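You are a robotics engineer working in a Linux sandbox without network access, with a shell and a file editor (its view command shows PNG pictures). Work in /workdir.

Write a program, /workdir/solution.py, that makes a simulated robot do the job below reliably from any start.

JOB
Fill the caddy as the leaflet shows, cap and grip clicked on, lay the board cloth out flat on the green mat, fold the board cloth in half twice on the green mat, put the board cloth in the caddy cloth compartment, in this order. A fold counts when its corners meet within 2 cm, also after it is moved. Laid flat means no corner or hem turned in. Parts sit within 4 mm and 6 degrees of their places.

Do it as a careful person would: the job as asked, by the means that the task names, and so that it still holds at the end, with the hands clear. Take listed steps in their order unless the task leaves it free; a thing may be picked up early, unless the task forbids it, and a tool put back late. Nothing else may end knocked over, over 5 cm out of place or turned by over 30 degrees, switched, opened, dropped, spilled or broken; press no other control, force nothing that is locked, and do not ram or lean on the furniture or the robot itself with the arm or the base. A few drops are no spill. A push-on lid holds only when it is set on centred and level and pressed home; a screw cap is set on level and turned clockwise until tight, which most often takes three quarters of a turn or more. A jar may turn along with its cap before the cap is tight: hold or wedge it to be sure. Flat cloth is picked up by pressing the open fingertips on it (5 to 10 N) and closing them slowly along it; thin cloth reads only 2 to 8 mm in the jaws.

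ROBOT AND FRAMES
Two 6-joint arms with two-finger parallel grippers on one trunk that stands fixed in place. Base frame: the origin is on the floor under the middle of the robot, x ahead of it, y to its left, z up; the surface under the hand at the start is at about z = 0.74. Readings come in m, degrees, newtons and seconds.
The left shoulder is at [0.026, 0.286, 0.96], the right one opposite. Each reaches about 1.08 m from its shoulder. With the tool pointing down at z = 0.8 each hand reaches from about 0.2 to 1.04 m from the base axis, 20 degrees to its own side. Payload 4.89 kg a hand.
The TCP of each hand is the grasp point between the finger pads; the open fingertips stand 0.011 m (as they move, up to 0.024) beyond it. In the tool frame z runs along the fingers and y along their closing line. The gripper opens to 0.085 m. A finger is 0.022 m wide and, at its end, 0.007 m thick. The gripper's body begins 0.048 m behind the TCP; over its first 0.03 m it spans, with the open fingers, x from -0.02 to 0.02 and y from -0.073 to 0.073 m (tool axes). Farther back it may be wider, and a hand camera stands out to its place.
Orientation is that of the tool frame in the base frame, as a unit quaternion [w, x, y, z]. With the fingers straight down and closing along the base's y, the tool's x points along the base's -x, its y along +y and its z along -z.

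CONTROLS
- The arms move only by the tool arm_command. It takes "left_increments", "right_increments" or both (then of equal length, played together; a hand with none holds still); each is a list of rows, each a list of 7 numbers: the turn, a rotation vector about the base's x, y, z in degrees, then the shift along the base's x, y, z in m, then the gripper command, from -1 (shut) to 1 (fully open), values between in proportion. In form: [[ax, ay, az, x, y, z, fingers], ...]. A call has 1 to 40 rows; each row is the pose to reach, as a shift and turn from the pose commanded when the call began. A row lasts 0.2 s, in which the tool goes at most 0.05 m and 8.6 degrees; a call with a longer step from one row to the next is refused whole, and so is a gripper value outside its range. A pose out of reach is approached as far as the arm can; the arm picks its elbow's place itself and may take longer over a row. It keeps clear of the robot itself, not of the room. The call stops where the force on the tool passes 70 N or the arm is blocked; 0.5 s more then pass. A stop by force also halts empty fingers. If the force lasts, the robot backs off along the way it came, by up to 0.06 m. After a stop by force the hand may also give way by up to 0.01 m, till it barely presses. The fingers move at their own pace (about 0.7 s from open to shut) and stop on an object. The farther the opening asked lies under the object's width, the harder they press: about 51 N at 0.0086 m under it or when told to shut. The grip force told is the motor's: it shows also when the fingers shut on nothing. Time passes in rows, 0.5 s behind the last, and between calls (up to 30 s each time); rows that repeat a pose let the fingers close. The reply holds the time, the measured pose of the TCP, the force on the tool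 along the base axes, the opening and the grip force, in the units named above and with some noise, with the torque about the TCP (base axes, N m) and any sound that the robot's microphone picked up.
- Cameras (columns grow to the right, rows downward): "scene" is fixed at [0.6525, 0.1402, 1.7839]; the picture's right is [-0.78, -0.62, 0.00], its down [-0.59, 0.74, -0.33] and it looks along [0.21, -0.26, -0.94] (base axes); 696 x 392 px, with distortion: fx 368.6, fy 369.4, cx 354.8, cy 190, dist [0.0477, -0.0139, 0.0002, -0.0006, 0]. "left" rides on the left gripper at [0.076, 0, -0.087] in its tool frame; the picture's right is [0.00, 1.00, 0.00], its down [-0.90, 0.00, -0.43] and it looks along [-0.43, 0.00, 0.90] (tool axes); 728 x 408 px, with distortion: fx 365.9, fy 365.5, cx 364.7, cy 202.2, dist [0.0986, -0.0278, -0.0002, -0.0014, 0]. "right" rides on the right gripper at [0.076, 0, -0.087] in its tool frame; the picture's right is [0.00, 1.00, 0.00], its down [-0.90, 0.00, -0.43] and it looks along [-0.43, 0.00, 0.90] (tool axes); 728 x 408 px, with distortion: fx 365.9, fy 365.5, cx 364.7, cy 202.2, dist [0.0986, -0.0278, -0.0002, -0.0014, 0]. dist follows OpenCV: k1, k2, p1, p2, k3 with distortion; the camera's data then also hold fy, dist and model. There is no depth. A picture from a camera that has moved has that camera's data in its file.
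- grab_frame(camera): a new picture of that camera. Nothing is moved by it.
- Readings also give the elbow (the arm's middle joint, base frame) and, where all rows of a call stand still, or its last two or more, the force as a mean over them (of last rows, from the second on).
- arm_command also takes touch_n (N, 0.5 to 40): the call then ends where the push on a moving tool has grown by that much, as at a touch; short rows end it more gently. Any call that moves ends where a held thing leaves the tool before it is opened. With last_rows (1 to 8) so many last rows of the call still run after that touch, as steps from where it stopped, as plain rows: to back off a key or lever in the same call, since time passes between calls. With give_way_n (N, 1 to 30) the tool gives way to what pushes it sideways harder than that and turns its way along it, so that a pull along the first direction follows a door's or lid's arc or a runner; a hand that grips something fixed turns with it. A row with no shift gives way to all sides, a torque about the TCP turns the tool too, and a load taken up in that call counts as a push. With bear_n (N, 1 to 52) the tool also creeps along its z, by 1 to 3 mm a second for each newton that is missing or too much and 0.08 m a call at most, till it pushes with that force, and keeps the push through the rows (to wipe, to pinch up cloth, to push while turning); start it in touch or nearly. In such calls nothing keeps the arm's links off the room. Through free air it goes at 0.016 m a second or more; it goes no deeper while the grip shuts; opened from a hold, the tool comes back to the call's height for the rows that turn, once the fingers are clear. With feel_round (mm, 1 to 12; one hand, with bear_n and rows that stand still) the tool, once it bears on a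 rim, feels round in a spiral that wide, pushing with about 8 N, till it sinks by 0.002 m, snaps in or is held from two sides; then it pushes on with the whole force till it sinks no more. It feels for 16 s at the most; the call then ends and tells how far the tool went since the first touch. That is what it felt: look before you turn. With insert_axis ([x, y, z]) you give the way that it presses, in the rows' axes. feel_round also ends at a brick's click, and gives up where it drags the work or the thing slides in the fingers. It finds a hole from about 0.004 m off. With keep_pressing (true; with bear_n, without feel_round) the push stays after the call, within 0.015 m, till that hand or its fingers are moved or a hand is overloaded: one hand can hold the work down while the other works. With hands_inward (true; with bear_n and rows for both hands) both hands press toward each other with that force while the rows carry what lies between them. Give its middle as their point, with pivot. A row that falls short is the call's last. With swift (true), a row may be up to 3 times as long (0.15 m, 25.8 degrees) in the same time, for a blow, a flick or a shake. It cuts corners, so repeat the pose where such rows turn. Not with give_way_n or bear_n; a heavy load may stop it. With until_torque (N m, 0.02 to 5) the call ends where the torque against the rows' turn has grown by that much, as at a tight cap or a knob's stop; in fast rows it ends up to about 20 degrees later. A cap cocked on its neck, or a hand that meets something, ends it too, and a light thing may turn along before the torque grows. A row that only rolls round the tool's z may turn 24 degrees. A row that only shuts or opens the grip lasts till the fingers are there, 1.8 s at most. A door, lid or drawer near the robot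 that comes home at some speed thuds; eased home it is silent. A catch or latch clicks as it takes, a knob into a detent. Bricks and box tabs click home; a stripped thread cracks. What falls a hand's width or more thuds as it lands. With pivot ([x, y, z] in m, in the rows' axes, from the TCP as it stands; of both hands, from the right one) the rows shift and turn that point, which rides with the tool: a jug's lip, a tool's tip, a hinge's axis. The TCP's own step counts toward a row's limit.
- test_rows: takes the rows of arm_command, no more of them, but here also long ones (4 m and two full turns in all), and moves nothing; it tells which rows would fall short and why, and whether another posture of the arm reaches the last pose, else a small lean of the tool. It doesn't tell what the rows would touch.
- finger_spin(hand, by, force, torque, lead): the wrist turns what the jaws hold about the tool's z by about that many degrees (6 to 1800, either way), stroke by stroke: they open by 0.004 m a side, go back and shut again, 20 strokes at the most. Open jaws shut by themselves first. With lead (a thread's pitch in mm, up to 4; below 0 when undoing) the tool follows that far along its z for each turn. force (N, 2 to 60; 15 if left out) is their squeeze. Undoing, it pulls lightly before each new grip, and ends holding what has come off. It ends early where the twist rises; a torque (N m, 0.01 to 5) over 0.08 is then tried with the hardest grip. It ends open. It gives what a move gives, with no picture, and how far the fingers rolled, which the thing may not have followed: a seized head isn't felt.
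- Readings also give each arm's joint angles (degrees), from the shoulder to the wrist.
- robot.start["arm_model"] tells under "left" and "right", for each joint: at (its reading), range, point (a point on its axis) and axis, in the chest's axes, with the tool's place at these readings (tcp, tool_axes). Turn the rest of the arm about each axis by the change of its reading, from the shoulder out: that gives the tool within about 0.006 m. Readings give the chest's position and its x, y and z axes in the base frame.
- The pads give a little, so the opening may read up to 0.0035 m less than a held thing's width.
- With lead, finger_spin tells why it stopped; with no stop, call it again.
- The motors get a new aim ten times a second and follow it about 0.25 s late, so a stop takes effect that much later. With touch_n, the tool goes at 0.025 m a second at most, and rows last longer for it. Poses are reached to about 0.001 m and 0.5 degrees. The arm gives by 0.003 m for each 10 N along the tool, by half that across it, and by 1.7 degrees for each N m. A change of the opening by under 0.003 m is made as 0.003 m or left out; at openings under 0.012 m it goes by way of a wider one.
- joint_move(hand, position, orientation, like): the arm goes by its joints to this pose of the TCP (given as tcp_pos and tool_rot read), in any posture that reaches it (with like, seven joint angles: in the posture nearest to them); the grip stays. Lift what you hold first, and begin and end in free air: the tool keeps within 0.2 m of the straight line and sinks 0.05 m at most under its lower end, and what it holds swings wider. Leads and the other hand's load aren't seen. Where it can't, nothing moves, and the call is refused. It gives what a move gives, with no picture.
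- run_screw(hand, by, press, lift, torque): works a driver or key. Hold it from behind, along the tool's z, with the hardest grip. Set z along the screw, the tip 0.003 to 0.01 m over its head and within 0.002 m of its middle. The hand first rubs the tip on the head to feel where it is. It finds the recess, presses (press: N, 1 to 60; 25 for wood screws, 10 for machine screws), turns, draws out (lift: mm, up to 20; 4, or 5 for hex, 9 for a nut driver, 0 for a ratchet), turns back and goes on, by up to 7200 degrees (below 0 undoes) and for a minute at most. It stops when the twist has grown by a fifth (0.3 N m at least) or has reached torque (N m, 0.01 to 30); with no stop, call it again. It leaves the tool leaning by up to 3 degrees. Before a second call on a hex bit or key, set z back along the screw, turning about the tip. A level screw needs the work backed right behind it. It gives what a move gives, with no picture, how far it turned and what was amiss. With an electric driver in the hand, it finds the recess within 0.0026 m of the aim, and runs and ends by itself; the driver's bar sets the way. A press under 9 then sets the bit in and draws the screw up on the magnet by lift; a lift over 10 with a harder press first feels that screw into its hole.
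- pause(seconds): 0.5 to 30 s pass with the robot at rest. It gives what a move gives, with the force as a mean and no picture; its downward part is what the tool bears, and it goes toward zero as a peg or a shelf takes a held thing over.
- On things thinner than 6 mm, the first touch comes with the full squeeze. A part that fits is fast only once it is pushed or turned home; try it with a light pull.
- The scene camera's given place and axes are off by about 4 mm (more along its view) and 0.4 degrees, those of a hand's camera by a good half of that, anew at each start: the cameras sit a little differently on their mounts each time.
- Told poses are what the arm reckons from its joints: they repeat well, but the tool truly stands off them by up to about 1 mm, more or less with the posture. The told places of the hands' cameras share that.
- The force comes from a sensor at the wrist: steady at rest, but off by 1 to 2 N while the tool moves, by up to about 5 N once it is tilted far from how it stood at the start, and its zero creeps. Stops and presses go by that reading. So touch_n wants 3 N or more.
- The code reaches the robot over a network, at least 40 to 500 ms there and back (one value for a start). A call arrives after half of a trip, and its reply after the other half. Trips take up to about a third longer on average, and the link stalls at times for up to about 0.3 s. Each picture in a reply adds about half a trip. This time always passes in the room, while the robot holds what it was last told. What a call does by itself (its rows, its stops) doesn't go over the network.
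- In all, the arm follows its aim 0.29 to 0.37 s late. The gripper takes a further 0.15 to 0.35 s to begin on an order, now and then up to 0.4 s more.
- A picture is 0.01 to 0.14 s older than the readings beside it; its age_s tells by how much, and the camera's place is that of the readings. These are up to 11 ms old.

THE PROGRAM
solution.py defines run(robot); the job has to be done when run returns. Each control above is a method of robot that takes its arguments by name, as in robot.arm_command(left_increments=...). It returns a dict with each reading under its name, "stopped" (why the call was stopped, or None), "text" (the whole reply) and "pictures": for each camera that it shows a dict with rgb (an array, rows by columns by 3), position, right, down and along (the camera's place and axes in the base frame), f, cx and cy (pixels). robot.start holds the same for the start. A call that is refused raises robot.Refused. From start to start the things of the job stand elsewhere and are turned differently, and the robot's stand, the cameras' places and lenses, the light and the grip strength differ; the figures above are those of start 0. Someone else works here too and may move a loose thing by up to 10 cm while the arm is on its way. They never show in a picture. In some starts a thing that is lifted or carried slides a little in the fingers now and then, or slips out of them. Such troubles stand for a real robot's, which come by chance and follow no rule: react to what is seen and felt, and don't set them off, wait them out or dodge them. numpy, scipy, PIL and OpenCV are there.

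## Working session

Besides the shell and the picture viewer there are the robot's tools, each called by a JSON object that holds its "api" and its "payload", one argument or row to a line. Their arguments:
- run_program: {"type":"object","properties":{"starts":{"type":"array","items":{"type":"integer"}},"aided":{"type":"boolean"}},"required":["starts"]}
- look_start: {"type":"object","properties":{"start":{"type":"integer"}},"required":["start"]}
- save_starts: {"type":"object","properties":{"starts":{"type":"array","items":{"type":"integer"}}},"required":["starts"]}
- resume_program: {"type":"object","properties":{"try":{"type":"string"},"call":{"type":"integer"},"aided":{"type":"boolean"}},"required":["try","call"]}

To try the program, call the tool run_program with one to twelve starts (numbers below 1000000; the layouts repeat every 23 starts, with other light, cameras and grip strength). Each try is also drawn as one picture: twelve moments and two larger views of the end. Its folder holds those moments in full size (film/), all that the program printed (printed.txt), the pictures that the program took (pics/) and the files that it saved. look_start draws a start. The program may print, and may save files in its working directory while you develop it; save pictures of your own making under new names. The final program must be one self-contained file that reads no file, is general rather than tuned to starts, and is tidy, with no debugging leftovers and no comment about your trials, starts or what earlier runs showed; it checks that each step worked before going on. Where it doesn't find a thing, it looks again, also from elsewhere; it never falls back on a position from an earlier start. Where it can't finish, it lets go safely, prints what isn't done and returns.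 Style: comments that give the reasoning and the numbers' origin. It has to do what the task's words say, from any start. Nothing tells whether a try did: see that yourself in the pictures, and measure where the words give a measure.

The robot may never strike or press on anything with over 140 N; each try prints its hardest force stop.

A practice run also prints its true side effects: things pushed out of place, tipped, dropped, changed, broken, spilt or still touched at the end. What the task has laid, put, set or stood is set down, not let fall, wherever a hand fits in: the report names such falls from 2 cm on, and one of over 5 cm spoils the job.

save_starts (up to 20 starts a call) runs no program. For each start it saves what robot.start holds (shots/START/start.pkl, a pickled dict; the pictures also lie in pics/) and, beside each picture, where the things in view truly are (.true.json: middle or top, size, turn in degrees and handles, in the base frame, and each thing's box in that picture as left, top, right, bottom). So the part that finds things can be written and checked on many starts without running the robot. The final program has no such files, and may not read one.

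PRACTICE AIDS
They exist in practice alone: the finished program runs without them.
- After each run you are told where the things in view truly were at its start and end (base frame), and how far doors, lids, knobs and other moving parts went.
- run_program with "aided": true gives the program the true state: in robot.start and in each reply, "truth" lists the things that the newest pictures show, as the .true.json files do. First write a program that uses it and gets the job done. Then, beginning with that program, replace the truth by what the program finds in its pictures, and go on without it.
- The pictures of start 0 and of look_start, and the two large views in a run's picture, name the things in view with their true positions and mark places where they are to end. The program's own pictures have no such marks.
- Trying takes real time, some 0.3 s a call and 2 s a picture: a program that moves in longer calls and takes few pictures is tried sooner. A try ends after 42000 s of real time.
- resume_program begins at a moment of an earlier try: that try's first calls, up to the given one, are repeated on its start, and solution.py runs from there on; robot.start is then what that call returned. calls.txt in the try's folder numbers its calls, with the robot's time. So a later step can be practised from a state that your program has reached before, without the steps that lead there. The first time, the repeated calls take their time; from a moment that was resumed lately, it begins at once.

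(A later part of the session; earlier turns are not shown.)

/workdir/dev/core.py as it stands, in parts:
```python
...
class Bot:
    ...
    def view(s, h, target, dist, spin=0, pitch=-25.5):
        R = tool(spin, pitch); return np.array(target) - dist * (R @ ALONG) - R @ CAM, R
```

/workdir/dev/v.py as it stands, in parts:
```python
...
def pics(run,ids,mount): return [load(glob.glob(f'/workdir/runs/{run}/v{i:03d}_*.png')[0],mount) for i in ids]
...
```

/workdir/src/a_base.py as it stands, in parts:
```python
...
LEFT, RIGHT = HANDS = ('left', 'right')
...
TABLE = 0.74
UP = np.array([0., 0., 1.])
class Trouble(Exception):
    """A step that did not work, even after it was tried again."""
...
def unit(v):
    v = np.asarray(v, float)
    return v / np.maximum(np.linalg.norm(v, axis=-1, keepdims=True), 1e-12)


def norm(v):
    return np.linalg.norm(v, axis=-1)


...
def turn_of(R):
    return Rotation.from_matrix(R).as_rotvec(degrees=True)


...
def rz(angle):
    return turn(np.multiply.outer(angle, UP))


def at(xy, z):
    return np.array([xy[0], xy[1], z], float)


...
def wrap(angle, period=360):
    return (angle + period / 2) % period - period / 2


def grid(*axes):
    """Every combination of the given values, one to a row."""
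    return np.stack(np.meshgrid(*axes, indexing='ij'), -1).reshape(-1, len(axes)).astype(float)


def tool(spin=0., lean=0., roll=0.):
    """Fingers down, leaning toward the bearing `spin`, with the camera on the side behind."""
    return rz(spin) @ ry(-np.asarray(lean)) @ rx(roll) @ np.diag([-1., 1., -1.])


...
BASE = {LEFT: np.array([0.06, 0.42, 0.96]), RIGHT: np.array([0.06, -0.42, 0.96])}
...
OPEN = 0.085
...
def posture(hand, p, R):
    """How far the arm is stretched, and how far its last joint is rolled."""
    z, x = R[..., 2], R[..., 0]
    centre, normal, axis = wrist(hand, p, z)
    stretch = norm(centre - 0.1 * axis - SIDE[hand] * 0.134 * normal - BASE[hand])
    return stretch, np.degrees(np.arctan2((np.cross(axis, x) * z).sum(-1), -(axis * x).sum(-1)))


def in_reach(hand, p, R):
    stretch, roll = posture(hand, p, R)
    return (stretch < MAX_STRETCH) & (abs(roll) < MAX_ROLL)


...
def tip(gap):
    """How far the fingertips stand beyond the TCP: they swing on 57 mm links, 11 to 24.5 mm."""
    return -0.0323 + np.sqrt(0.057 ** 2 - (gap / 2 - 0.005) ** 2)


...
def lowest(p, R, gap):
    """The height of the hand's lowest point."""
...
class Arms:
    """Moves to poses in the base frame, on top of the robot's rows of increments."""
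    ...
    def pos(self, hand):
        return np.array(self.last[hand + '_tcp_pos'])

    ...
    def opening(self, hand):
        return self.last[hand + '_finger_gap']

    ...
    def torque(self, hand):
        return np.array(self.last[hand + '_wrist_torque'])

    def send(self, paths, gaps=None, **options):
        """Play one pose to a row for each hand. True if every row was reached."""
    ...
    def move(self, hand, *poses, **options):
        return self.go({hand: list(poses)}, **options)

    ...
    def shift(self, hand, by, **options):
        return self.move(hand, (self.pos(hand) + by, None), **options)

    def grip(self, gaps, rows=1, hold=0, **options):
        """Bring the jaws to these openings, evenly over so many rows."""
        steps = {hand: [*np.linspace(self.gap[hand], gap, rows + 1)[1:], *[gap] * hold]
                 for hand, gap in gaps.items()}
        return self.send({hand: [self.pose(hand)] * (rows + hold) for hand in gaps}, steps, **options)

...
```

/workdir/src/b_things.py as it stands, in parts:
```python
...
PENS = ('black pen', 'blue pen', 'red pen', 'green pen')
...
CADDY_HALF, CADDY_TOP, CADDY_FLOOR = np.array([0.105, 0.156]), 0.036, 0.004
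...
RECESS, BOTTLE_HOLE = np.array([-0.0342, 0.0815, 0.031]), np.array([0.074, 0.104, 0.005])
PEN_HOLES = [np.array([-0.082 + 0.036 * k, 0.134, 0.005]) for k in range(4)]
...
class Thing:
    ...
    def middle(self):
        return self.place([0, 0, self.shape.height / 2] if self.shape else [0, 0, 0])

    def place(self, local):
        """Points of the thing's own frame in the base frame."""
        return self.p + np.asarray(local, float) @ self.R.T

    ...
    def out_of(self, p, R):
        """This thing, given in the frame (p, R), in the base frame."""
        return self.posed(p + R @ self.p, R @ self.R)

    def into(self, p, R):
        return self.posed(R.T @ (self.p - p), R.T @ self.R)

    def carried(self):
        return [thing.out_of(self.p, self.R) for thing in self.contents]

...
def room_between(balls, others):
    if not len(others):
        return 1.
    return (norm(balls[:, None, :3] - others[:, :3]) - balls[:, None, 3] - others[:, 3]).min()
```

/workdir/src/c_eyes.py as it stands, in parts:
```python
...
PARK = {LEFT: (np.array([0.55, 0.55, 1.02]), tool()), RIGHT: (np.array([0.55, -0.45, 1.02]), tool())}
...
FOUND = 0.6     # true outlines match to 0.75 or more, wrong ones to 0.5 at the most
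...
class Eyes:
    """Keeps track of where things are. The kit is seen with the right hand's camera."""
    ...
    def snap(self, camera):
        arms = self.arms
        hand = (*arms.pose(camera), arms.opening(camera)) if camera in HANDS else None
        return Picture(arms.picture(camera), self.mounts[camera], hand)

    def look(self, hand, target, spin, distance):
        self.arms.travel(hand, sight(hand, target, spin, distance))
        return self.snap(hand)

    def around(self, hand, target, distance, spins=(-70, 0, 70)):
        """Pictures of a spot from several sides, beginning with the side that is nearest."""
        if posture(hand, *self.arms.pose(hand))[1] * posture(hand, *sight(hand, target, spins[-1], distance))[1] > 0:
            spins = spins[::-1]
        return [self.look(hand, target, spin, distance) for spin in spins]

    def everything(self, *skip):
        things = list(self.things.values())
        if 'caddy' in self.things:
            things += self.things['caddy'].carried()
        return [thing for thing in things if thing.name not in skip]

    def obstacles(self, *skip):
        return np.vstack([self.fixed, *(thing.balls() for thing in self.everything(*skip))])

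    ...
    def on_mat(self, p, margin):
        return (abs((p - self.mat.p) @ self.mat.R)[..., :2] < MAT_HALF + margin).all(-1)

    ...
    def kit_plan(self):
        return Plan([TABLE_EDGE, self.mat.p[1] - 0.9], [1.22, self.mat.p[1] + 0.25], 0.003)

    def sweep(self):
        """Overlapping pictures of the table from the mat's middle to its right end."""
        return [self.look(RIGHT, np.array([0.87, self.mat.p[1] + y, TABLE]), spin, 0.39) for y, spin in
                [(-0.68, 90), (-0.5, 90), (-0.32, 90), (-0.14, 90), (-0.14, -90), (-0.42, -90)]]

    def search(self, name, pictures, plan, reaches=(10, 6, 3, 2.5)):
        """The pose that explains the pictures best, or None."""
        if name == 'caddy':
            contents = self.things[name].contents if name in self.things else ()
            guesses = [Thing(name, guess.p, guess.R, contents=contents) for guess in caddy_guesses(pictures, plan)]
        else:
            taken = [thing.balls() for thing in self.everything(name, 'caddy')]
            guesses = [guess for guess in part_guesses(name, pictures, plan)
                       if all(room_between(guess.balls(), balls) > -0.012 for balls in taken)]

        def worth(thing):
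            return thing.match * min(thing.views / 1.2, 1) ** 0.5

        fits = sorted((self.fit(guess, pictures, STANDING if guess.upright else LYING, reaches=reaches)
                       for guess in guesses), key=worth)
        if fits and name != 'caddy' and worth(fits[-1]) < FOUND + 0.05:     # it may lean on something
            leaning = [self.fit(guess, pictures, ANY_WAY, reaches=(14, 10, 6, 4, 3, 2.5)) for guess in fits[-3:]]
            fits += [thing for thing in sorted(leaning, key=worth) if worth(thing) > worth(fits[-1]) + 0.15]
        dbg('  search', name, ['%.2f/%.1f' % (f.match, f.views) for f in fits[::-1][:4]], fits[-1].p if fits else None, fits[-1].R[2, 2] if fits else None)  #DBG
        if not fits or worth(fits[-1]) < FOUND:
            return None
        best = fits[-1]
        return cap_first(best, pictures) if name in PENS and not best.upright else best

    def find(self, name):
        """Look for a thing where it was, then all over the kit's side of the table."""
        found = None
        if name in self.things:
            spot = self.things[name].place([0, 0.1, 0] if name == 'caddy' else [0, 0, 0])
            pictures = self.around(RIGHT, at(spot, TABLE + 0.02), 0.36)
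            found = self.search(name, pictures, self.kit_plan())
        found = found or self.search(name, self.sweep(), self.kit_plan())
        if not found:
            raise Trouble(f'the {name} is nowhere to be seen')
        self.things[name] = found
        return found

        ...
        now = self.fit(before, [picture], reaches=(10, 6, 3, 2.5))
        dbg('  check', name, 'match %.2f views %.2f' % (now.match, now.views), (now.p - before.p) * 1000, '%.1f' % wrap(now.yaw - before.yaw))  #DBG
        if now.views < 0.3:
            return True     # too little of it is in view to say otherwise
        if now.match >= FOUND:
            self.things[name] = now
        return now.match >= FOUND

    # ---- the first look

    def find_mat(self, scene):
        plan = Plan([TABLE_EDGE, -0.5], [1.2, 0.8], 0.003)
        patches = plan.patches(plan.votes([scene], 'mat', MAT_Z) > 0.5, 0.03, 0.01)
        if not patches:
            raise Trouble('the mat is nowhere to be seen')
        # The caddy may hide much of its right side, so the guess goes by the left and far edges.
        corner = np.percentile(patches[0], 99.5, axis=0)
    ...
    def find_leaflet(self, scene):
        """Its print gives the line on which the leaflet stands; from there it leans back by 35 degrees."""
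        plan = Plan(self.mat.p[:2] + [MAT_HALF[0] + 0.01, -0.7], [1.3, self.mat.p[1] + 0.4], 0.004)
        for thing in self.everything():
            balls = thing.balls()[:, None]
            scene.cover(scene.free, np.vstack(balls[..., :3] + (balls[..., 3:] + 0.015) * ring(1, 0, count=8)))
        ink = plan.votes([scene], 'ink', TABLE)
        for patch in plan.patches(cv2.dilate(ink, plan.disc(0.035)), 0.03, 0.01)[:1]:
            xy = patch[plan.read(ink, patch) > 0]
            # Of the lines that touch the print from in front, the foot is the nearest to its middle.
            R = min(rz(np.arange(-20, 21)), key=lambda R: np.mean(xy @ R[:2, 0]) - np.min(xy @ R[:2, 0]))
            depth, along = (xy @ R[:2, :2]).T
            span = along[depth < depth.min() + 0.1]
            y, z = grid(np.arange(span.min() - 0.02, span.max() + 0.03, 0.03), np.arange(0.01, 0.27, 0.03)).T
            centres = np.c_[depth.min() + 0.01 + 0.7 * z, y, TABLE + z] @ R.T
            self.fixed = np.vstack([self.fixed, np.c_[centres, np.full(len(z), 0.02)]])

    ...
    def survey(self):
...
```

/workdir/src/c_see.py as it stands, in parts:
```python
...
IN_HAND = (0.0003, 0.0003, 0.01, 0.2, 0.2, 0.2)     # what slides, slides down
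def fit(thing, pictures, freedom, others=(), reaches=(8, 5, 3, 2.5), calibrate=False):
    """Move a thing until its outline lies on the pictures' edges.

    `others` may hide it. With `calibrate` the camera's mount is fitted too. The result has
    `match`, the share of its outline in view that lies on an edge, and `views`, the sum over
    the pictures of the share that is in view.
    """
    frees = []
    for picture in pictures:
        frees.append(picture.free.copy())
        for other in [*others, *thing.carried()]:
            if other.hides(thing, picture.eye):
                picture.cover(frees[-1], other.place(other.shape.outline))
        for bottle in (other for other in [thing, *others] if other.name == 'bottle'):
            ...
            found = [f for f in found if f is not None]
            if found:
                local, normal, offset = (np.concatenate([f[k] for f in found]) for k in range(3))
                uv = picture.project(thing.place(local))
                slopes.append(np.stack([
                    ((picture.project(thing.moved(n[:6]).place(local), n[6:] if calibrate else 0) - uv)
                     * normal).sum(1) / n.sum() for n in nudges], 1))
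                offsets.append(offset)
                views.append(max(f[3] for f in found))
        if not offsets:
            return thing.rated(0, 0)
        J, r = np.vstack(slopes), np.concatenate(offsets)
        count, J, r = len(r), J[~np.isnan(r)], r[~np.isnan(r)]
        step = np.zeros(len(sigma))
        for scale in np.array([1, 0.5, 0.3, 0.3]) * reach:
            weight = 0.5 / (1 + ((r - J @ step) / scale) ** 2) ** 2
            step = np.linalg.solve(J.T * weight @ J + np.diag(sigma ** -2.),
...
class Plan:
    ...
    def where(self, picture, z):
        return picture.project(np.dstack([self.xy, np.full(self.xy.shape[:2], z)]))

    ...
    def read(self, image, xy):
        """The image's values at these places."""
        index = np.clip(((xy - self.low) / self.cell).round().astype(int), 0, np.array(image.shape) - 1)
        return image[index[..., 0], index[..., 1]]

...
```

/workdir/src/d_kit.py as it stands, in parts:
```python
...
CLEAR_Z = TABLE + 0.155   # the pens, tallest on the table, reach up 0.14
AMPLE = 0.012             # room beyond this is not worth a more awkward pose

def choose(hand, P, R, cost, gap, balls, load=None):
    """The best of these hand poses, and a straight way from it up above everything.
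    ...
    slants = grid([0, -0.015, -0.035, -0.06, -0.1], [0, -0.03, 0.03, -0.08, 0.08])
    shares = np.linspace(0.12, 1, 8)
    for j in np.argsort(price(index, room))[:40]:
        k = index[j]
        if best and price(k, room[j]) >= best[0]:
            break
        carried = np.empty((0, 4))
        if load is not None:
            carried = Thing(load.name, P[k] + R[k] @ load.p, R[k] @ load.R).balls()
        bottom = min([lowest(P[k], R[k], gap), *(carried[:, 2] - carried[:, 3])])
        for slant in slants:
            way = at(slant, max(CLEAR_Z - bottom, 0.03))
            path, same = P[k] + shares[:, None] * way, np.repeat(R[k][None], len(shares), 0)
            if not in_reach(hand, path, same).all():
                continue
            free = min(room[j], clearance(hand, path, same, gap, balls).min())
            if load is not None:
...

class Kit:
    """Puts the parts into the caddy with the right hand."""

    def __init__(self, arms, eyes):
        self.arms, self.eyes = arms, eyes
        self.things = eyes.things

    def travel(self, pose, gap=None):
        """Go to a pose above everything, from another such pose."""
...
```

View /workdir/dev/a.png

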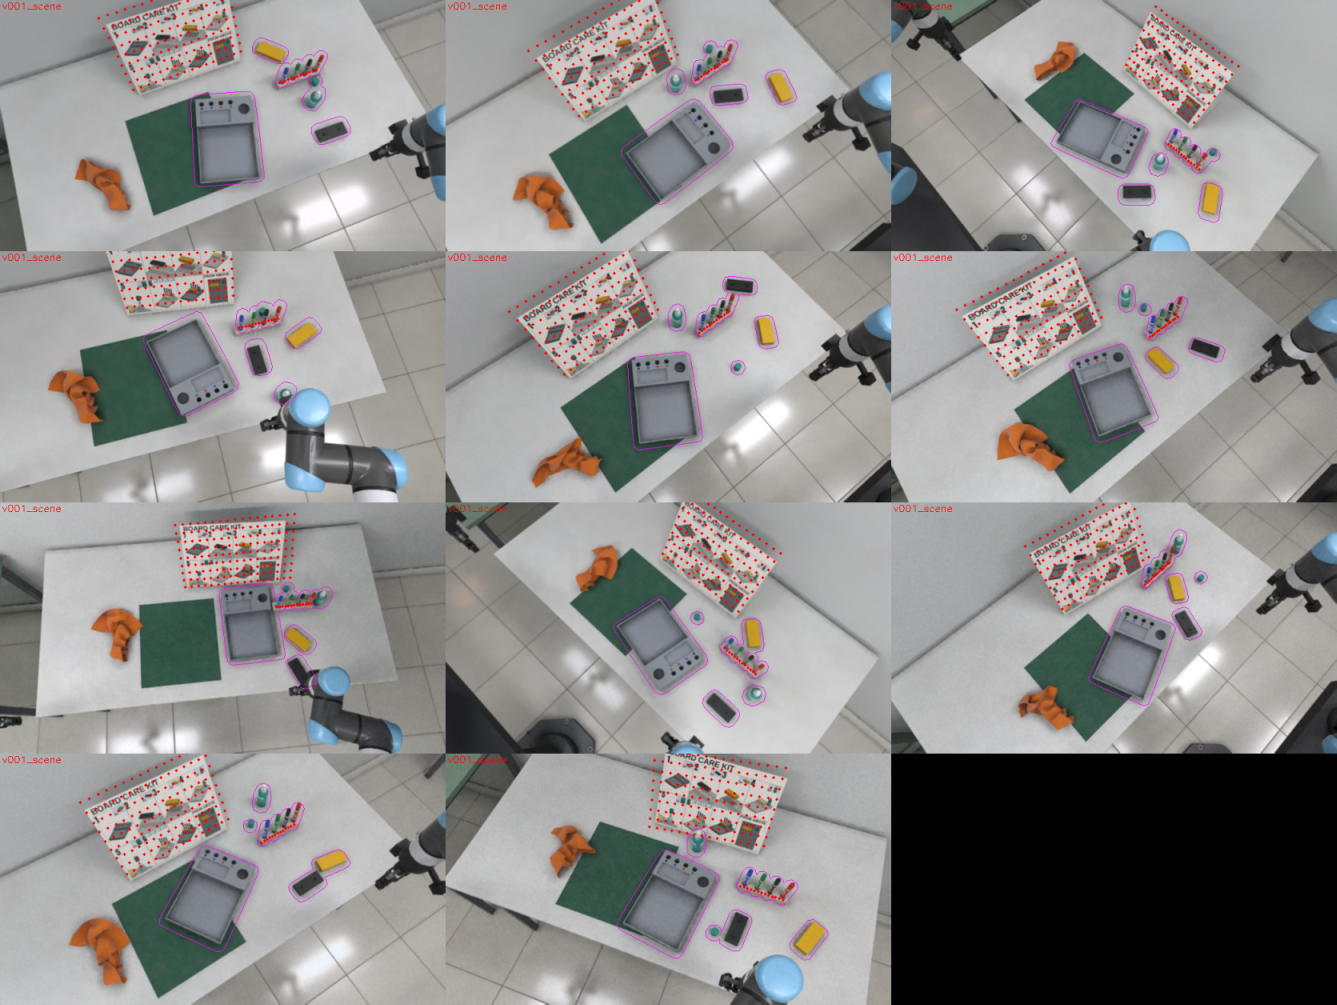

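```bash
cd /workdir && python3 - <<'EOF'
f='src/c_eyes.py'; s=open(f).read()
s=s.replace("key=lambda R: np.mean(xy @ R[:2, 0]) - np.min(xy @ R[:2, 0]))","key=lambda R: -np.percentile((xy - xy.mean(0)) @ R[:2, 0], 1))")
s=s.replace("""            span = along[depth < depth.min() + 0.1]
""","""            foot = np.percentile(depth, 1) - 0.015
            span = along[depth < foot + 0.11]
""").replace("np.c_[depth.min() + 0.01 + 0.7 * z, y,","np.c_[foot + 0.02 + 0.7 * z, y,")
s=s.replace("""    def search(self, name, pictures, plan, reaches=(10, 6, 3, 2.5)):""","""    def search(self, name, pictures, plan, also=(), reaches=(10, 6, 3, 2.5)):""")
s=s.replace("""                       if all(room_between(guess.balls(), balls) > -0.012 for balls in taken)]
""","""                       if all(room_between(guess.balls(), balls) > -0.012 for balls in taken)] + [*also]
""")
old=s[s.index("    def find(self, name):"):s.index("    # ---- the first look")]
new='''    def find(self, name, also=()):
        """Look for a thing where it was, then all over the kit's side of the table."""
        found = None
        if name in self.things:
            spot = self.things[name].place([0, 0.1, 0] if name == 'caddy' else [0, 0, 0])
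            pictures = self.around(RIGHT, at(spot, TABLE + 0.02), 0.36)
            found = self.search(name, pictures, self.kit_plan(), also)
        found = found or self.search(name, self.sweep(), self.kit_plan(), also)
        if not found:
            raise Trouble(f'the {name} is nowhere to be seen')
        self.things[name] = found
        self.audit(name)  #DBG
        return found

    def check(self, name, picture):
        """Whether the picture has a thing about where it was; if so, its place is brought up to date."""
        before = self.things[name]
        now = self.fit(before, [picture], reaches=(10, 6, 3, 2.5))
        dbg('  check', name, 'match %.2f views %.2f' % (now.match, now.views), ((now.p - before.p) * 1000).round(1), '%.1f' % wrap(now.yaw - before.yaw))  #DBG
        if now.views < (2.5 if name == 'caddy' else 0.3):
            return True     # too little of it is in view to say otherwise
        if now.match >= FOUND:
            self.things[name] = now
        self.audit(name)  #DBG
        return now.match >= FOUND

    def audit(self, name, thing=None, tag='audit'):  #DBG
        thing = thing or self.things[name]; key = {'caddy': 'caddy', 'pad': 'pad', 'grip': 'grip', 'bottle': 'bottle', 'cap': 'cap'}.get(name, 'pen')  #DBG
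        c = thing.place([0, 0, 0.018 if name == 'caddy' else 0.0115 if name == 'pad' else thing.shape.height / 2])  #DBG
        t = min((t for t in self.arms.truth or () if t['name'].endswith(key) and 'centre' in t), key=lambda t: norm(t['centre'] - c), default=None)  #DBG
        if t: e = c - t['centre']; dbg('   ', tag, name, 'err', (e * 1000).round(1), 'tilt', t['tilt'], 'yaw %.1f' % wrap(thing.yaw - t['yaw'], 180) if key in ('caddy', 'pad', 'grip') else '', 'BAD' if norm(e) > 0.003 else '')  #DBG

'''
s=s.replace(old,new); open(f,'w').write(s)
f='src/c_see.py'; s=open(f).read()
s=s.replace("views.append(max(f[3] for f in found))","views.append(sum(f[3] for f in found))")
s=s.replace("    the pictures of the share that is in view.","    the pictures and its pieces of the share that is in view.")
open(f,'w').write(s)

f='src/d_kit.py'; s=open(f).read()
s=s.replace("carried = Thing(load.name, P[k] + R[k] @ load.p, R[k] @ load.R).balls()","carried = load.out_of(P[k], R[k]).balls()")
head=s[:s.index("class Kit:")]
body='''class Slipped(Exception):
    """The part is no longer in the jaws."""


class Kit:
    """Puts the parts into the caddy with the right hand."""

    def __init__(self, arms, eyes):
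        self.arms, self.eyes = arms, eyes
        self.things = eyes.things

    def travel(self, pose, gap):
        """Go to a pose above everything, from another such pose."""
        self.arms.gap[RIGHT] = gap
        self.arms.travel(RIGHT, pose)

    def carry(self, *poses, **options):
        """Move with the load, and make sure that it is still there."""
        arms, load = self.arms, self.eyes.load
        done = arms.move(RIGHT, *poses, **options)
        self.things[load.name] = load.out_of(*arms.pose(RIGHT))
        # The jaws are asked to go 7 mm under its width, and only get there without it.
        if arms.opening(RIGHT) < load.shape.width - 0.005 or 'left the tool' in arms.last['text']:
            raise Slipped
        return done

    def rise(self):
        """Open a little, and go straight up until the hand is above everything."""
        arms = self.arms
        self.eyes.load = None
        arms.grip({RIGHT: min(arms.gap[RIGHT] + 0.017, OPEN)}, hold=1)
        p, R = arms.pose(RIGHT)
        found = choose(RIGHT, p[None], R[None], np.zeros(1), arms.gap[RIGHT], self.eyes.fixed)
        arms.move(RIGHT, (p + (found[1] if found else [-0.05, 0, 0.15]), R), step=0.03)

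    # ---- taking

    def grasps(self, part):
        """Hand poses that take a part, their costs, the opening, and which hold it squarely."""
        shape = part.shape
        if shape.length:
            # The jaws close across a box; it comes round to them if they are a little askew.
            spin, lean, roll, flip, back = grid(
                np.arange(-30, 31, 6), np.arange(-54, 55, 3), [0, -8, 8], [0, 180], [0, 0.02, -0.02, 0.035, -0.035]).T
            gap, cost = shape.width + 0.022, abs(spin) + 300 * abs(back) + 0.3 * abs(lean)
            square = (spin == 0) & (roll == 0) & (back == 0)
        else:
            spin, lean, roll, flip = grid(
                np.arange(-180, 180, 5), np.arange(0, 61, 3), [0, -8, 8, -16, 16], [0, 180]).T
            # What has fallen over is taken half way between, so that the hand can stand it up.
            gap, cost = shape.width + 0.014, 0.3 * abs(lean - (0 if part.upright else 42))
            square, back = (roll == 0) & (part.upright or bool(shape.grip_z)), 0 * spin
        R = tool(spin, lean, roll) @ rz(flip)
        # The pads' middle, 5 mm beyond the TCP, goes on the part's axis.
        P = -0.005 * R[:, :, 2] * [1, 1, 0] + back[:, None] * [1, 0, 0]
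        if shape.grip_z:
            P[:, 2] = shape.grip_z
        else:
            # Low parts are held by their upper part, so that the fingers clear their seat.
            slope = tip(shape.width) * R[:, 2, 2] - 0.011 * abs(R[:, 2, 0])
            P[:, 2] = np.where(square & (abs(lean) < 25), 0.0065, 0.003) - slope + gap / 2 * abs(R[:, 2, 1])
        P, R = part.place(P), part.R @ R
        if not part.upright:
            floor = part.place(shape.outline)[:, 2].min()
            P[:, 2] += np.maximum(floor + 0.002 - lowest(P, R, shape.width), 0)
            cost = cost + 100 * abs(R[:, 2, 1])     # both fingers have to get down beside it
        return P, R, cost + abs(roll) + 15 * ~square + 0.02 * abs(posture(RIGHT, P, R)[1]), gap, square

    def plan_take(self, part):
        """The hand's pose and opening, its way up, the room it has, and if it holds squarely."""
        P, R, cost, gap, square = self.grasps(part)
        if part.name in PENS:
            cost = cost + 30 * (R[:, 2, 2] < -0.97)   # a lean of 14 degrees reaches every hole
        balls = self.eyes.obstacles(part.name)
        found = choose(RIGHT, P, R, cost, gap, balls)
        if found is None:
            return None
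        k = found[0]
        found = choose(RIGHT, P[[k]], R[[k]], cost[[k]], gap, balls, part.into(P[k], R[k])) or found
        return P[k], R[k], gap, found[1], found[2], square[k]

    def approach(self, name):
        """Bring the open hand to just above a part, looking twice that it is still there."""
        arms, eyes = self.arms, self.eyes
        for _ in range(5):
            part = self.things[name]
            plan = self.plan_take(part)
            if plan is None or plan[4] < 0.001:
                raise Trouble(f'there is no room to take the {name}')
            p, R, gap, way, room, square = plan
            dbg('take', name, part.p, 'lean %.0f' % np.degrees(np.arccos(-R[2, 2])), 'roll %.0f' % posture(RIGHT, p, R)[1], way, room, square)  #DBG
            self.travel((p + way, R), gap)
            grasp = (p - part.middle, R)
            for share in (0.3, None):
                seen = eyes.check(name, eyes.snap(RIGHT))
                now = self.things[name]
                if not seen or norm(now.p - part.p) > 0.006:
                    break
                swing = rz(wrap(now.yaw - part.yaw) if part.shape.length else 0)
                p, R = now.middle + swing @ grasp[0], swing @ grasp[1]
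                if share is None:
                    return p, R, way, square
                arms.move(RIGHT, (p + share * way, R), step=0.035, hold=1)
            dbg('MOVED', name, seen, loud=True)  #DBG
            arms.move(RIGHT, (p + way, R))
            if not seen:
                eyes.find(name)
        raise Trouble(f'the {name} does not keep still')

    def take(self, name):
        """Grip a part and lift it clear. True if it sits squarely in the jaws."""
        arms = self.arms
        p, R, way, square = self.approach(name)
        part = self.things[name]
        arms.move(RIGHT, (p + 0.02 * unit(way), R), step=0.03)
        arms.move(RIGHT, (p, R), touch_n=6)
        dbg('  at', arms.pos(RIGHT) - p, arms.force(RIGHT))  #DBG
        if norm(arms.pos(RIGHT) - p) > 0.004:
            raise Slipped   # a finger has landed on something
        arms.grip({RIGHT: part.shape.width - 0.007}, rows=2, hold=2)
        dbg('  held', arms.opening(RIGHT), arms.last['right_grasp_force'], arms.force(RIGHT), arms.pos(RIGHT) - p)  #DBG
        p, R = arms.pose(RIGHT)
        self.eyes.load = load = Thing(name, part.p, part.R).into(p, R)
        if abs(arms.opening(RIGHT) - part.shape.width + 0.001) > 0.004:
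            raise Slipped
        load.p[1] -= load.middle[1] if square else 0    # the jaws have centred it
        first = 0.032 if part.sunk > 0.02 else 0.004    # straight up out of a hole
        self.carry((p + first * UP, R), (p + way, R), step=0.03)
        return square

    def check_load(self, picture):
        """Allow for a part that has slid down in the jaws. False if it has come askew."""
        pose = self.arms.pose(RIGHT)
        held = self.eyes.load.out_of(*pose)
        now = max((fit(held.moved(np.array([0, 0, -slid, 0, 0, 0])), [picture], IN_HAND)
                   for slid in (0, 0.004, 0.009)), key=lambda thing: round(thing.match, 1))
        dbg('  load', held.name, 'match %.2f views %.2f' % (now.match, now.views), ((now.p - held.p) * 1000).round(1))  #DBG
        self.eyes.audit(held.name, held, 'inhand')  #DBG
        if now.match >= FOUND and abs(now.p[2] - held.p[2]) > 0.003:
            self.eyes.load = now.into(*pose)
        return now.match >= 0.5 or now.views < 0.1

    # ---- putting

    def plan_put(self, goal, skip=()):
        """The hand pose that holds the load at its goal, and the way down to it."""
        load = self.eyes.load
        turns = np.array([0., 180.]) if load.shape.length else np.arange(0., 360., 5)
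        R = goal.R @ rz(turns) @ load.R.T
        P = goal.p - R @ load.p
        cost = 0.05 * abs(posture(RIGHT, P, R)[1] - posture(RIGHT, *self.arms.pose(RIGHT))[1])
        balls = self.eyes.obstacles(load.name, *skip)
        found = choose(RIGHT, P, R, cost, load.shape.width + 0.01, balls, load)
        if found is None or found[2] < 0.002:
            return None
        return P[found[0]], R[found[0]], found[1]

    def let_go(self, way):
        arms = self.arms
        arms.grip({RIGHT: self.eyes.load.shape.width + 0.01}, hold=1)
        self.eyes.load = None
        p = arms.pos(RIGHT)
        arms.move(RIGHT, (p + 0.015 * UP, None), (p + way, None), step=0.03, hold=1)

    def free_spot(self, name):
        spots = grid(np.arange(0.66, 0.87, 0.02), self.eyes.mat.p[1] - np.arange(0.2, 0.8, 0.02), [TABLE])
        balls = self.eyes.obstacles(name)
        free = (norm(spots[:, None, :2] - balls[:, :2]) - balls[:, 3]).min(1)
        caddy = self.things['caddy']
        free[(abs((spots - caddy.p) @ caddy.R)[:, :2] < CADDY_HALF).all(1)] = 0
        free[self.eyes.on_mat(spots, 0.07)] = 0
        return spots[np.argmax(np.minimum(free, 0.13) - 0.05 * norm(spots - [0.78, -0.4, TABLE]))]

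    def set_down(self):
        """Stand the held part on a free spot nearby, to take it again more squarely."""
        load = self.eyes.load
        goal = Thing(load.name, self.free_spot(load.name), rz(load.out_of(*self.arms.pose(RIGHT)).yaw),
                     sunk=0.009 if load.name == 'pad' else -1)
        plan = self.plan_put(goal)
        if plan is None:
            raise Trouble(f'there is no room to set the {load.name} down')
        p, R, way = plan
        self.carry((p + way, R))
        self.carry((p + 0.025 * UP, R), step=0.035)
        self.carry((p - 0.01 * UP, R), touch_n=3)
        dbg('  set down', load.name, goal.p, self.arms.pos(RIGHT) - p)  #DBG
        self.let_go(way)
        self.things[load.name] = goal

    def seat(self, name):
        """Where a part belongs, and how deep it sinks on its way there."""
        caddy = self.things['caddy']
        level = rz(caddy.yaw)
        if name in UNDER:
            under = next(thing for thing in caddy.carried() if thing.name == UNDER[name])
            height, depth = (0.0145, 0.009) if name == 'grip' else (0.091, 0.025)
            return Thing(name, under.p + height * UP, rz(under.yaw)), depth
        spot = (RECESS if name == 'pad' else BOTTLE_HOLE if name == 'bottle'
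                else PEN_HOLES[self.eyes.dots.index(name)])
        depth = CADDY_TOP - spot[2]
        return Thing(name, caddy.place(at(spot, CADDY_TOP)) - depth * UP, level, sunk=depth + 0.002), depth

    def click(self, name):
        """Press the held part home; it takes up to 45 N. True once the click is heard."""
        arms = self.arms
        arms.heard = ''
        for force in (20, 50):
            arms.send({RIGHT: [arms.pose(RIGHT)] * 6}, bear_n=force, insert_axis=[0, 0, -1])
            dbg('  press', name, force, arms.pos(RIGHT), arms.force(RIGHT), arms.opening(RIGHT), '|', arms.last['text'].split('time:')[0][:300], [l for l in arms.last['text'].split('\\n') if 'sound' in l or 'click' in l])  #DBG
            if 'click' in arms.heard:
                break
        arms.shift(RIGHT, arms.force(RIGHT) * 0.0003)   # take the push off: the arm gives 0.3 mm a newton
        return 'click' in arms.heard

    def insert(self):
        """Put the held part into its seat. False if the hand cannot get there as it holds it."""
        arms, eyes = self.arms, self.eyes
        name = eyes.load.name
        skip = ('caddy', UNDER.get(name))
        for _ in range(4):
            plan = self.plan_put(self.seat(name)[0], skip)
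            if plan is None:
                return False
            p, R, way = plan
            dbg('put', name, p, 'roll %.0f' % posture(RIGHT, p, R)[1], way)  #DBG
            caddy = self.things['caddy']
            aside = -0.04 * caddy.R[:, 1] if eyes.load.shape.length else 0   # a box would hide the holes
            self.carry((p + way + aside, R), hold=1)
            picture = eyes.snap(RIGHT)
            if not self.check_load(picture):
                return False
            if not eyes.check('caddy', picture):
                eyes.find('caddy')
            elif norm(self.things['caddy'].p - caddy.p) < 0.006:
                # A second look from close by leaves the least of the camera's error.
                goal, depth = self.seat(name)
                above = min((R for R in self.turned_like(goal, R)), key=lambda Q: norm(turn_of(Q @ R.T)))
                p, R = goal.p - above @ eyes.load.p, above
                self.carry((p + way, R), (p + (depth + 0.025) * UP, R), step=0.03, hold=1)
                if eyes.check('caddy', eyes.snap(RIGHT)) and norm(self.seat(name)[0].p - goal.p) < 0.004:
                    break
                self.carry((p + way, R))
                eyes.find('caddy')
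            dbg('MOVED caddy', loud=True)  #DBG
        else:
            raise Trouble('the caddy does not keep still')
        goal, depth = self.seat(name)
        p = goal.p - R @ eyes.load.p
        self.carry((p + (depth + 0.008) * UP, R), step=0.02)
        self.carry((p - 0.004 * UP, R), touch_n=4, hold=1)
        dbg('  touch', name, arms.pos(RIGHT) - p, arms.force(RIGHT))  #DBG
        if arms.pos(RIGHT)[2] - p[2] > max(0.004, min(depth - 0.004, 0.007)):   # it stands on a rim
            arms.send({RIGHT: [arms.pose(RIGHT)] * 3}, bear_n=8, feel_round=3, insert_axis=[0, 0, -1])
            dbg('  felt', name, arms.pos(RIGHT) - p, arms.force(RIGHT), arms.opening(RIGHT))  #DBG
        if name in UNDER:
            dbg('  CLICK', name, self.click(name), arms.pos(RIGHT) - p, loud=True)  #DBG
        else:
            arms.shift(RIGHT, arms.force(RIGHT) * 0.0003)
        self.let_go(way)
        self.things[name] = goal
        return True

    def turned_like(self, goal, R):
        """The hand's orientations near R that hold the load as its goal lies."""
        load = self.eyes.load
        return goal.R @ rz([0, 180]) @ load.R.T if load.shape.length else [R]

    def in_place(self, name):
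        """Whether a part is within the 4 mm and 6 degrees allowed; from then on the caddy carries it."""
        part, goal, caddy = self.things[name], self.seat(name)[0], self.things['caddy']
        askew = abs(wrap(part.yaw - goal.yaw, 180)) if part.shape.length else 0
        if norm(part.p - goal.p) > 0.0035 or part.R[2, 2] < np.cos(np.radians(5)) or askew > 5:
            return False
        caddy.contents = (*caddy.contents, self.things.pop(name).into(caddy.p, caddy.R))
        return True

    def fit(self, name):
        eyes = self.eyes
        for _ in range(7):
            try:
                if not (self.take(name) and self.insert()):
                    self.set_down()
                    continue
                picture = eyes.snap(RIGHT)
                if eyes.check(name, picture) and eyes.check('caddy', picture) and self.in_place(name):
                    return
                dbg('NOT IN PLACE', name, loud=True)  #DBG
            except Slipped:
                dbg('SLIPPED', name, self.arms.last['time'], self.arms.pos(RIGHT), loud=True)  #DBG
                self.rise()
            eyes.find(name, also=[self.seat(name)[0]])
            dbg('   found', name, self.things[name].p, self.things[name].R[2, 2], loud=True)  #DBG
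            if self.in_place(name):
                return
        raise Trouble(f'the {name} is not in its place')

    # ---- the caddy

    def slide_caddy(self, stops):
        """Hold the compartment's wall and slide the caddy through these (x, y, yaw)."""
        arms, eyes, caddy = self.arms, self.eyes, self.things['caddy']
        holds = [(caddy.place([x, y, 0.037]), spin) for x, y, spin in
                 [(-0.1025, -0.02, 90), (0.1025, -0.02, 90), (-0.1025, -0.09, 90), (0.1025, -0.09, 90),
                  (0, -0.1535, 0)]]
        P = np.array([p for p, _ in holds for _ in range(14)])
        R = np.array([tool(caddy.yaw + spin + flip, lean) for _, spin in holds
                      for flip in (0, 180) for lean in (0, -10, 10, -20, 20, -30, 30)])
        cost = 100 * (1 + R[:, 2, 2]) + 30 * norm(P - caddy.p)
        poses, start = [], np.array([*caddy.p[:2], caddy.yaw])
        for stop in stops:
            stop = np.array([*stop[:2], start[2] + wrap(stop[2] - start[2])])
            count = int(max(norm(stop[:2] - start[:2]) / 0.02, abs(stop[2] - start[2]) / 6)) + 1
            poses += [start + (stop - start) * k / count for k in range(1, count + 1)]
            start = stop
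        moved = [(at(s, caddy.p[2]) + (P - caddy.p) @ rz(s[2] - caddy.yaw).T, rz(s[2] - caddy.yaw) @ R)
                 for s in poses]
        rolls = np.array([posture(RIGHT, *pose)[1] for pose in [(P, R), *moved]])
        fine = np.all([in_reach(RIGHT, *pose) for pose in moved], 0) & (abs(np.diff(rolls, axis=0)).max(0) < 90)
        found = fine.any() and choose(RIGHT, P[fine], R[fine], cost[fine], 0.03, eyes.obstacles('caddy'))
        if not found:
            raise Trouble('there is no hold on the caddy')
        k, way = np.flatnonzero(fine)[found[0]], found[1]
        self.travel((P[k] + way, R[k]), 0.03)
        arms.move(RIGHT, (P[k] + 0.03 * UP, R[k]), step=0.035)
        held = arms.move(RIGHT, (P[k], R[k]), touch_n=6)
        if held:
            arms.grip({RIGHT: 0}, rows=2, hold=2)
            dbg('wall', arms.opening(RIGHT), arms.force(RIGHT), arms.pos(RIGHT) - P[k])  #DBG
            # The wall is 5 mm thick, and pulls sideways only if it is not where it was seen.
            held = 0.002 < arms.opening(RIGHT) < 0.007
        if held:
            arms.send({RIGHT: [(p[k], r[k]) for p, r in moved + moved[-1:]]})
            dbg('slid', arms.force(RIGHT), arms.torque(RIGHT))  #DBG
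            self.things['caddy'] = caddy.into(P[k], R[k]).out_of(*arms.pose(RIGHT))
        arms.grip({RIGHT: 0.03}, hold=1)
        p = arms.pos(RIGHT)
        arms.move(RIGHT, (p + 0.03 * UP, None), (p + [-0.02, 0, 0.155], None))
        self.see_caddy()

    def see_caddy(self):
        """Look at the block from the compartment's side, where the pens hide least of it."""
        caddy = self.things['caddy']
        self.arms.gap[RIGHT] = OPEN
        picture = self.eyes.look(RIGHT, caddy.place([0, 0.12, CADDY_TOP]), np.clip(wrap(caddy.yaw + 90), -90, 90), 0.3)
        if not self.eyes.check('caddy', picture):
            self.eyes.find('caddy')

    def draw_caddy_near(self):
        """Slide the caddy, past the loose parts, until an upright hand reaches its block."""
        caddy = self.things['caddy']
        others = self.eyes.obstacles('caddy', *(thing.name for thing in caddy.contents))
        now = min(room_between(caddy.balls(), others), 0.012) - 0.002
        best = None
        for by in grid(np.arange(-0.16, 0.01, 0.02), np.arange(-0.1, 0.11, 0.02), [0]):
            far = [norm((caddy.place(spot) + by - BASE[RIGHT])[:2]) - limit for spot, limit in
                   [(RECESS, 0.87), (BOTTLE_HOLE, 0.87), (PEN_HOLES[0], 0.935), (PEN_HOLES[3], 0.935)]]
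            cost = norm(by) + 10 * max(0, *far)
            # Its middle stays well on the table.
            if caddy.p[0] + by[0] > 0.7 and (best is None or cost < best[0]) and all(
                    room_between(caddy.balls() + [*(by * share), 0], others) > now
                    for share in (0.25, 0.5, 0.75, 1)):
                best = (cost, by)
        if best and norm(best[1]) > 0.005:
            self.slide_caddy([(*(caddy.p + best[1])[:2], caddy.yaw)])

    def fill(self):
        self.draw_caddy_near()
        order = ['pad', 'grip', 'bottle', 'cap', *self.eyes.dots]
        while order:
            name = order[0]
            plan = self.plan_take(self.things[name])
            if plan is None or plan[4] < 0.004:
                # Pens that box a part in have to go first.
                name = min((pen for pen in order if pen in PENS), default=name,
                           key=lambda pen: norm(self.things[pen].p - self.things[name].p))
                dbg('boxed in', order[0], loud=True)  #DBG
            self.fit(name)
            order.remove(name)

    def park_caddy(self):
        """Slide the caddy off the mat and turn its compartment toward the robot."""
        y = self.eyes.mat.p[1]
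        goal, free = (0.755, y - 0.295, -90), (0.73, y - 0.365)     # there it can turn without touching
        for _ in range(5):
            caddy = self.things['caddy']
            off = wrap(goal[2] - caddy.yaw)
            if norm(caddy.p[:2] - goal[:2]) < 0.008 and abs(off) < 2.5:
                return
            yaw = caddy.yaw + np.clip(off, -100, 100)   # the wrist cannot follow a half turn
            stops = [(free[0], caddy.p[1], caddy.yaw), (*free, caddy.yaw), (*free, yaw)] if abs(off) > 6 else [
                (goal[0], caddy.p[1], yaw)]
            self.slide_caddy(stops + [goal] * int(abs(off) <= 100))
        raise Trouble('the caddy is not off the mat')
'''
head=head.replace("AMPLE = 0.012 ","UNDER = {'grip': 'pad', 'cap': 'bottle'}    # what clicks onto what\nAMPLE = 0.012 ")
open(f,'w').write(head+body)
EOF
cat > src/t_kit.py <<'EOF'
def run(robot):
    arms = Arms(robot); eyes = Eyes(arms); kit = Kit(arms, eyes)
    try:
        eyes.survey(); kit.fill(); kit.park_caddy()
        print('DONE')
    except Trouble as e:
        print('TROUBLE', e)
    arms.move(RIGHT, PARK[RIGHT])
EOF
dev/build.sh a_base.py z_dbg.py b_things.py c_see.py c_eyes.py d_kit.py t_kit.py; python3 dev/v8.py | grep -c 'cad'; cat > dev/k2.py <<'EOF'
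exec(open('/workdir/dev/v.py').read()); exec(open('/workdir/src/d_kit.py').read())
dbg=lambda *a,**k:None
for s in (1,2,3,5,6,8,9,11,13,16,21):
    run='042_start%d'%s
    class A: go=lambda *a,**k:None; truth=None
    e=Eyes(A()); P=pics(run,range(2,11),e.mounts[RIGHT]); S=pics(run,[1],e.mounts['scene'])[0]
    e.snap=lambda c:S; e.sweep=lambda:P[:6]; e.around=lambda *a:P[6:]; e.survey(); k=Kit(None,e); out=[]; t=time.time()
    for n in ['pad','grip','bottle','cap',*PENS]:
        pl=k.plan_take(e.things[n]); out.append(n[:3]+(' none' if pl is None else ' %.0f/%.0f%s'%(np.degrees(np.arccos(-pl[1][2,2])),pl[4]*1000,'' if pl[5] else '*'))); del e.things[n]
    print(s,*out,'%.1fs'%(time.time()-t))
EOF
python3 dev/k2.py
```

```text
1364 ../solution.py
11
1 pad 0/44 gri 37/19* bot 0/58 cap 18/6 bla 15/12 blu 15/13 red 15/14 gre 15/14 1.4s
2 pad 0/48 gri 0/163 bot 6/18 cap 18/5 bla 15/12 blu 15/13 red 15/13 gre 15/14 1.9s
3 pad 0/40 gri 0/65 bot 0/50 cap 18/14 bla 15/12 blu 15/13 red 15/13 gre 15/14 1.8s
5 pad 0/53 gri 0/43 bot 0/146 cap 9/-8 bla 15/12 blu 15/12 red 15/14 gre 15/14 2.0s
6 pad 27/64 gri 0/98 bot 18/19 cap 0/140 bla 15/12 blu 15/13 red 15/14 gre 15/14 1.2s
8 pad 0/104 gri 0/61 bot 58/4* cap 30/12 bla 15/12 blu 15/13 red 15/14 gre 15/14 0.9s
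9 pad 0/53 gri 0/41 bot 12/12 cap 15/3 bla 15/12 blu 15/13 red 15/14 gre 15/14 2.0s
11 pad 0/42 gri 33/17 bot 0/30 cap 9/49 bla 16/12 blu 15/14 red 15/14 gre 14/14 1.6s
13 pad 0/23 gri 0/43 bot 6/22 cap 0/94 bla 15/13 blu 15/14 red 15/14 gre 15/14 2.0s
16 pad 0/37 gri 0/132 bot 36/22 cap 42/12 bla 15/12 blu 15/14 red 15/14 gre 15/14 1.5s
21 pad 0/25 gri 0/79 bot 27/56 cap 0/43 bla 15/12 blu 15/13 red 15/14 gre 15/14 1.4s
```

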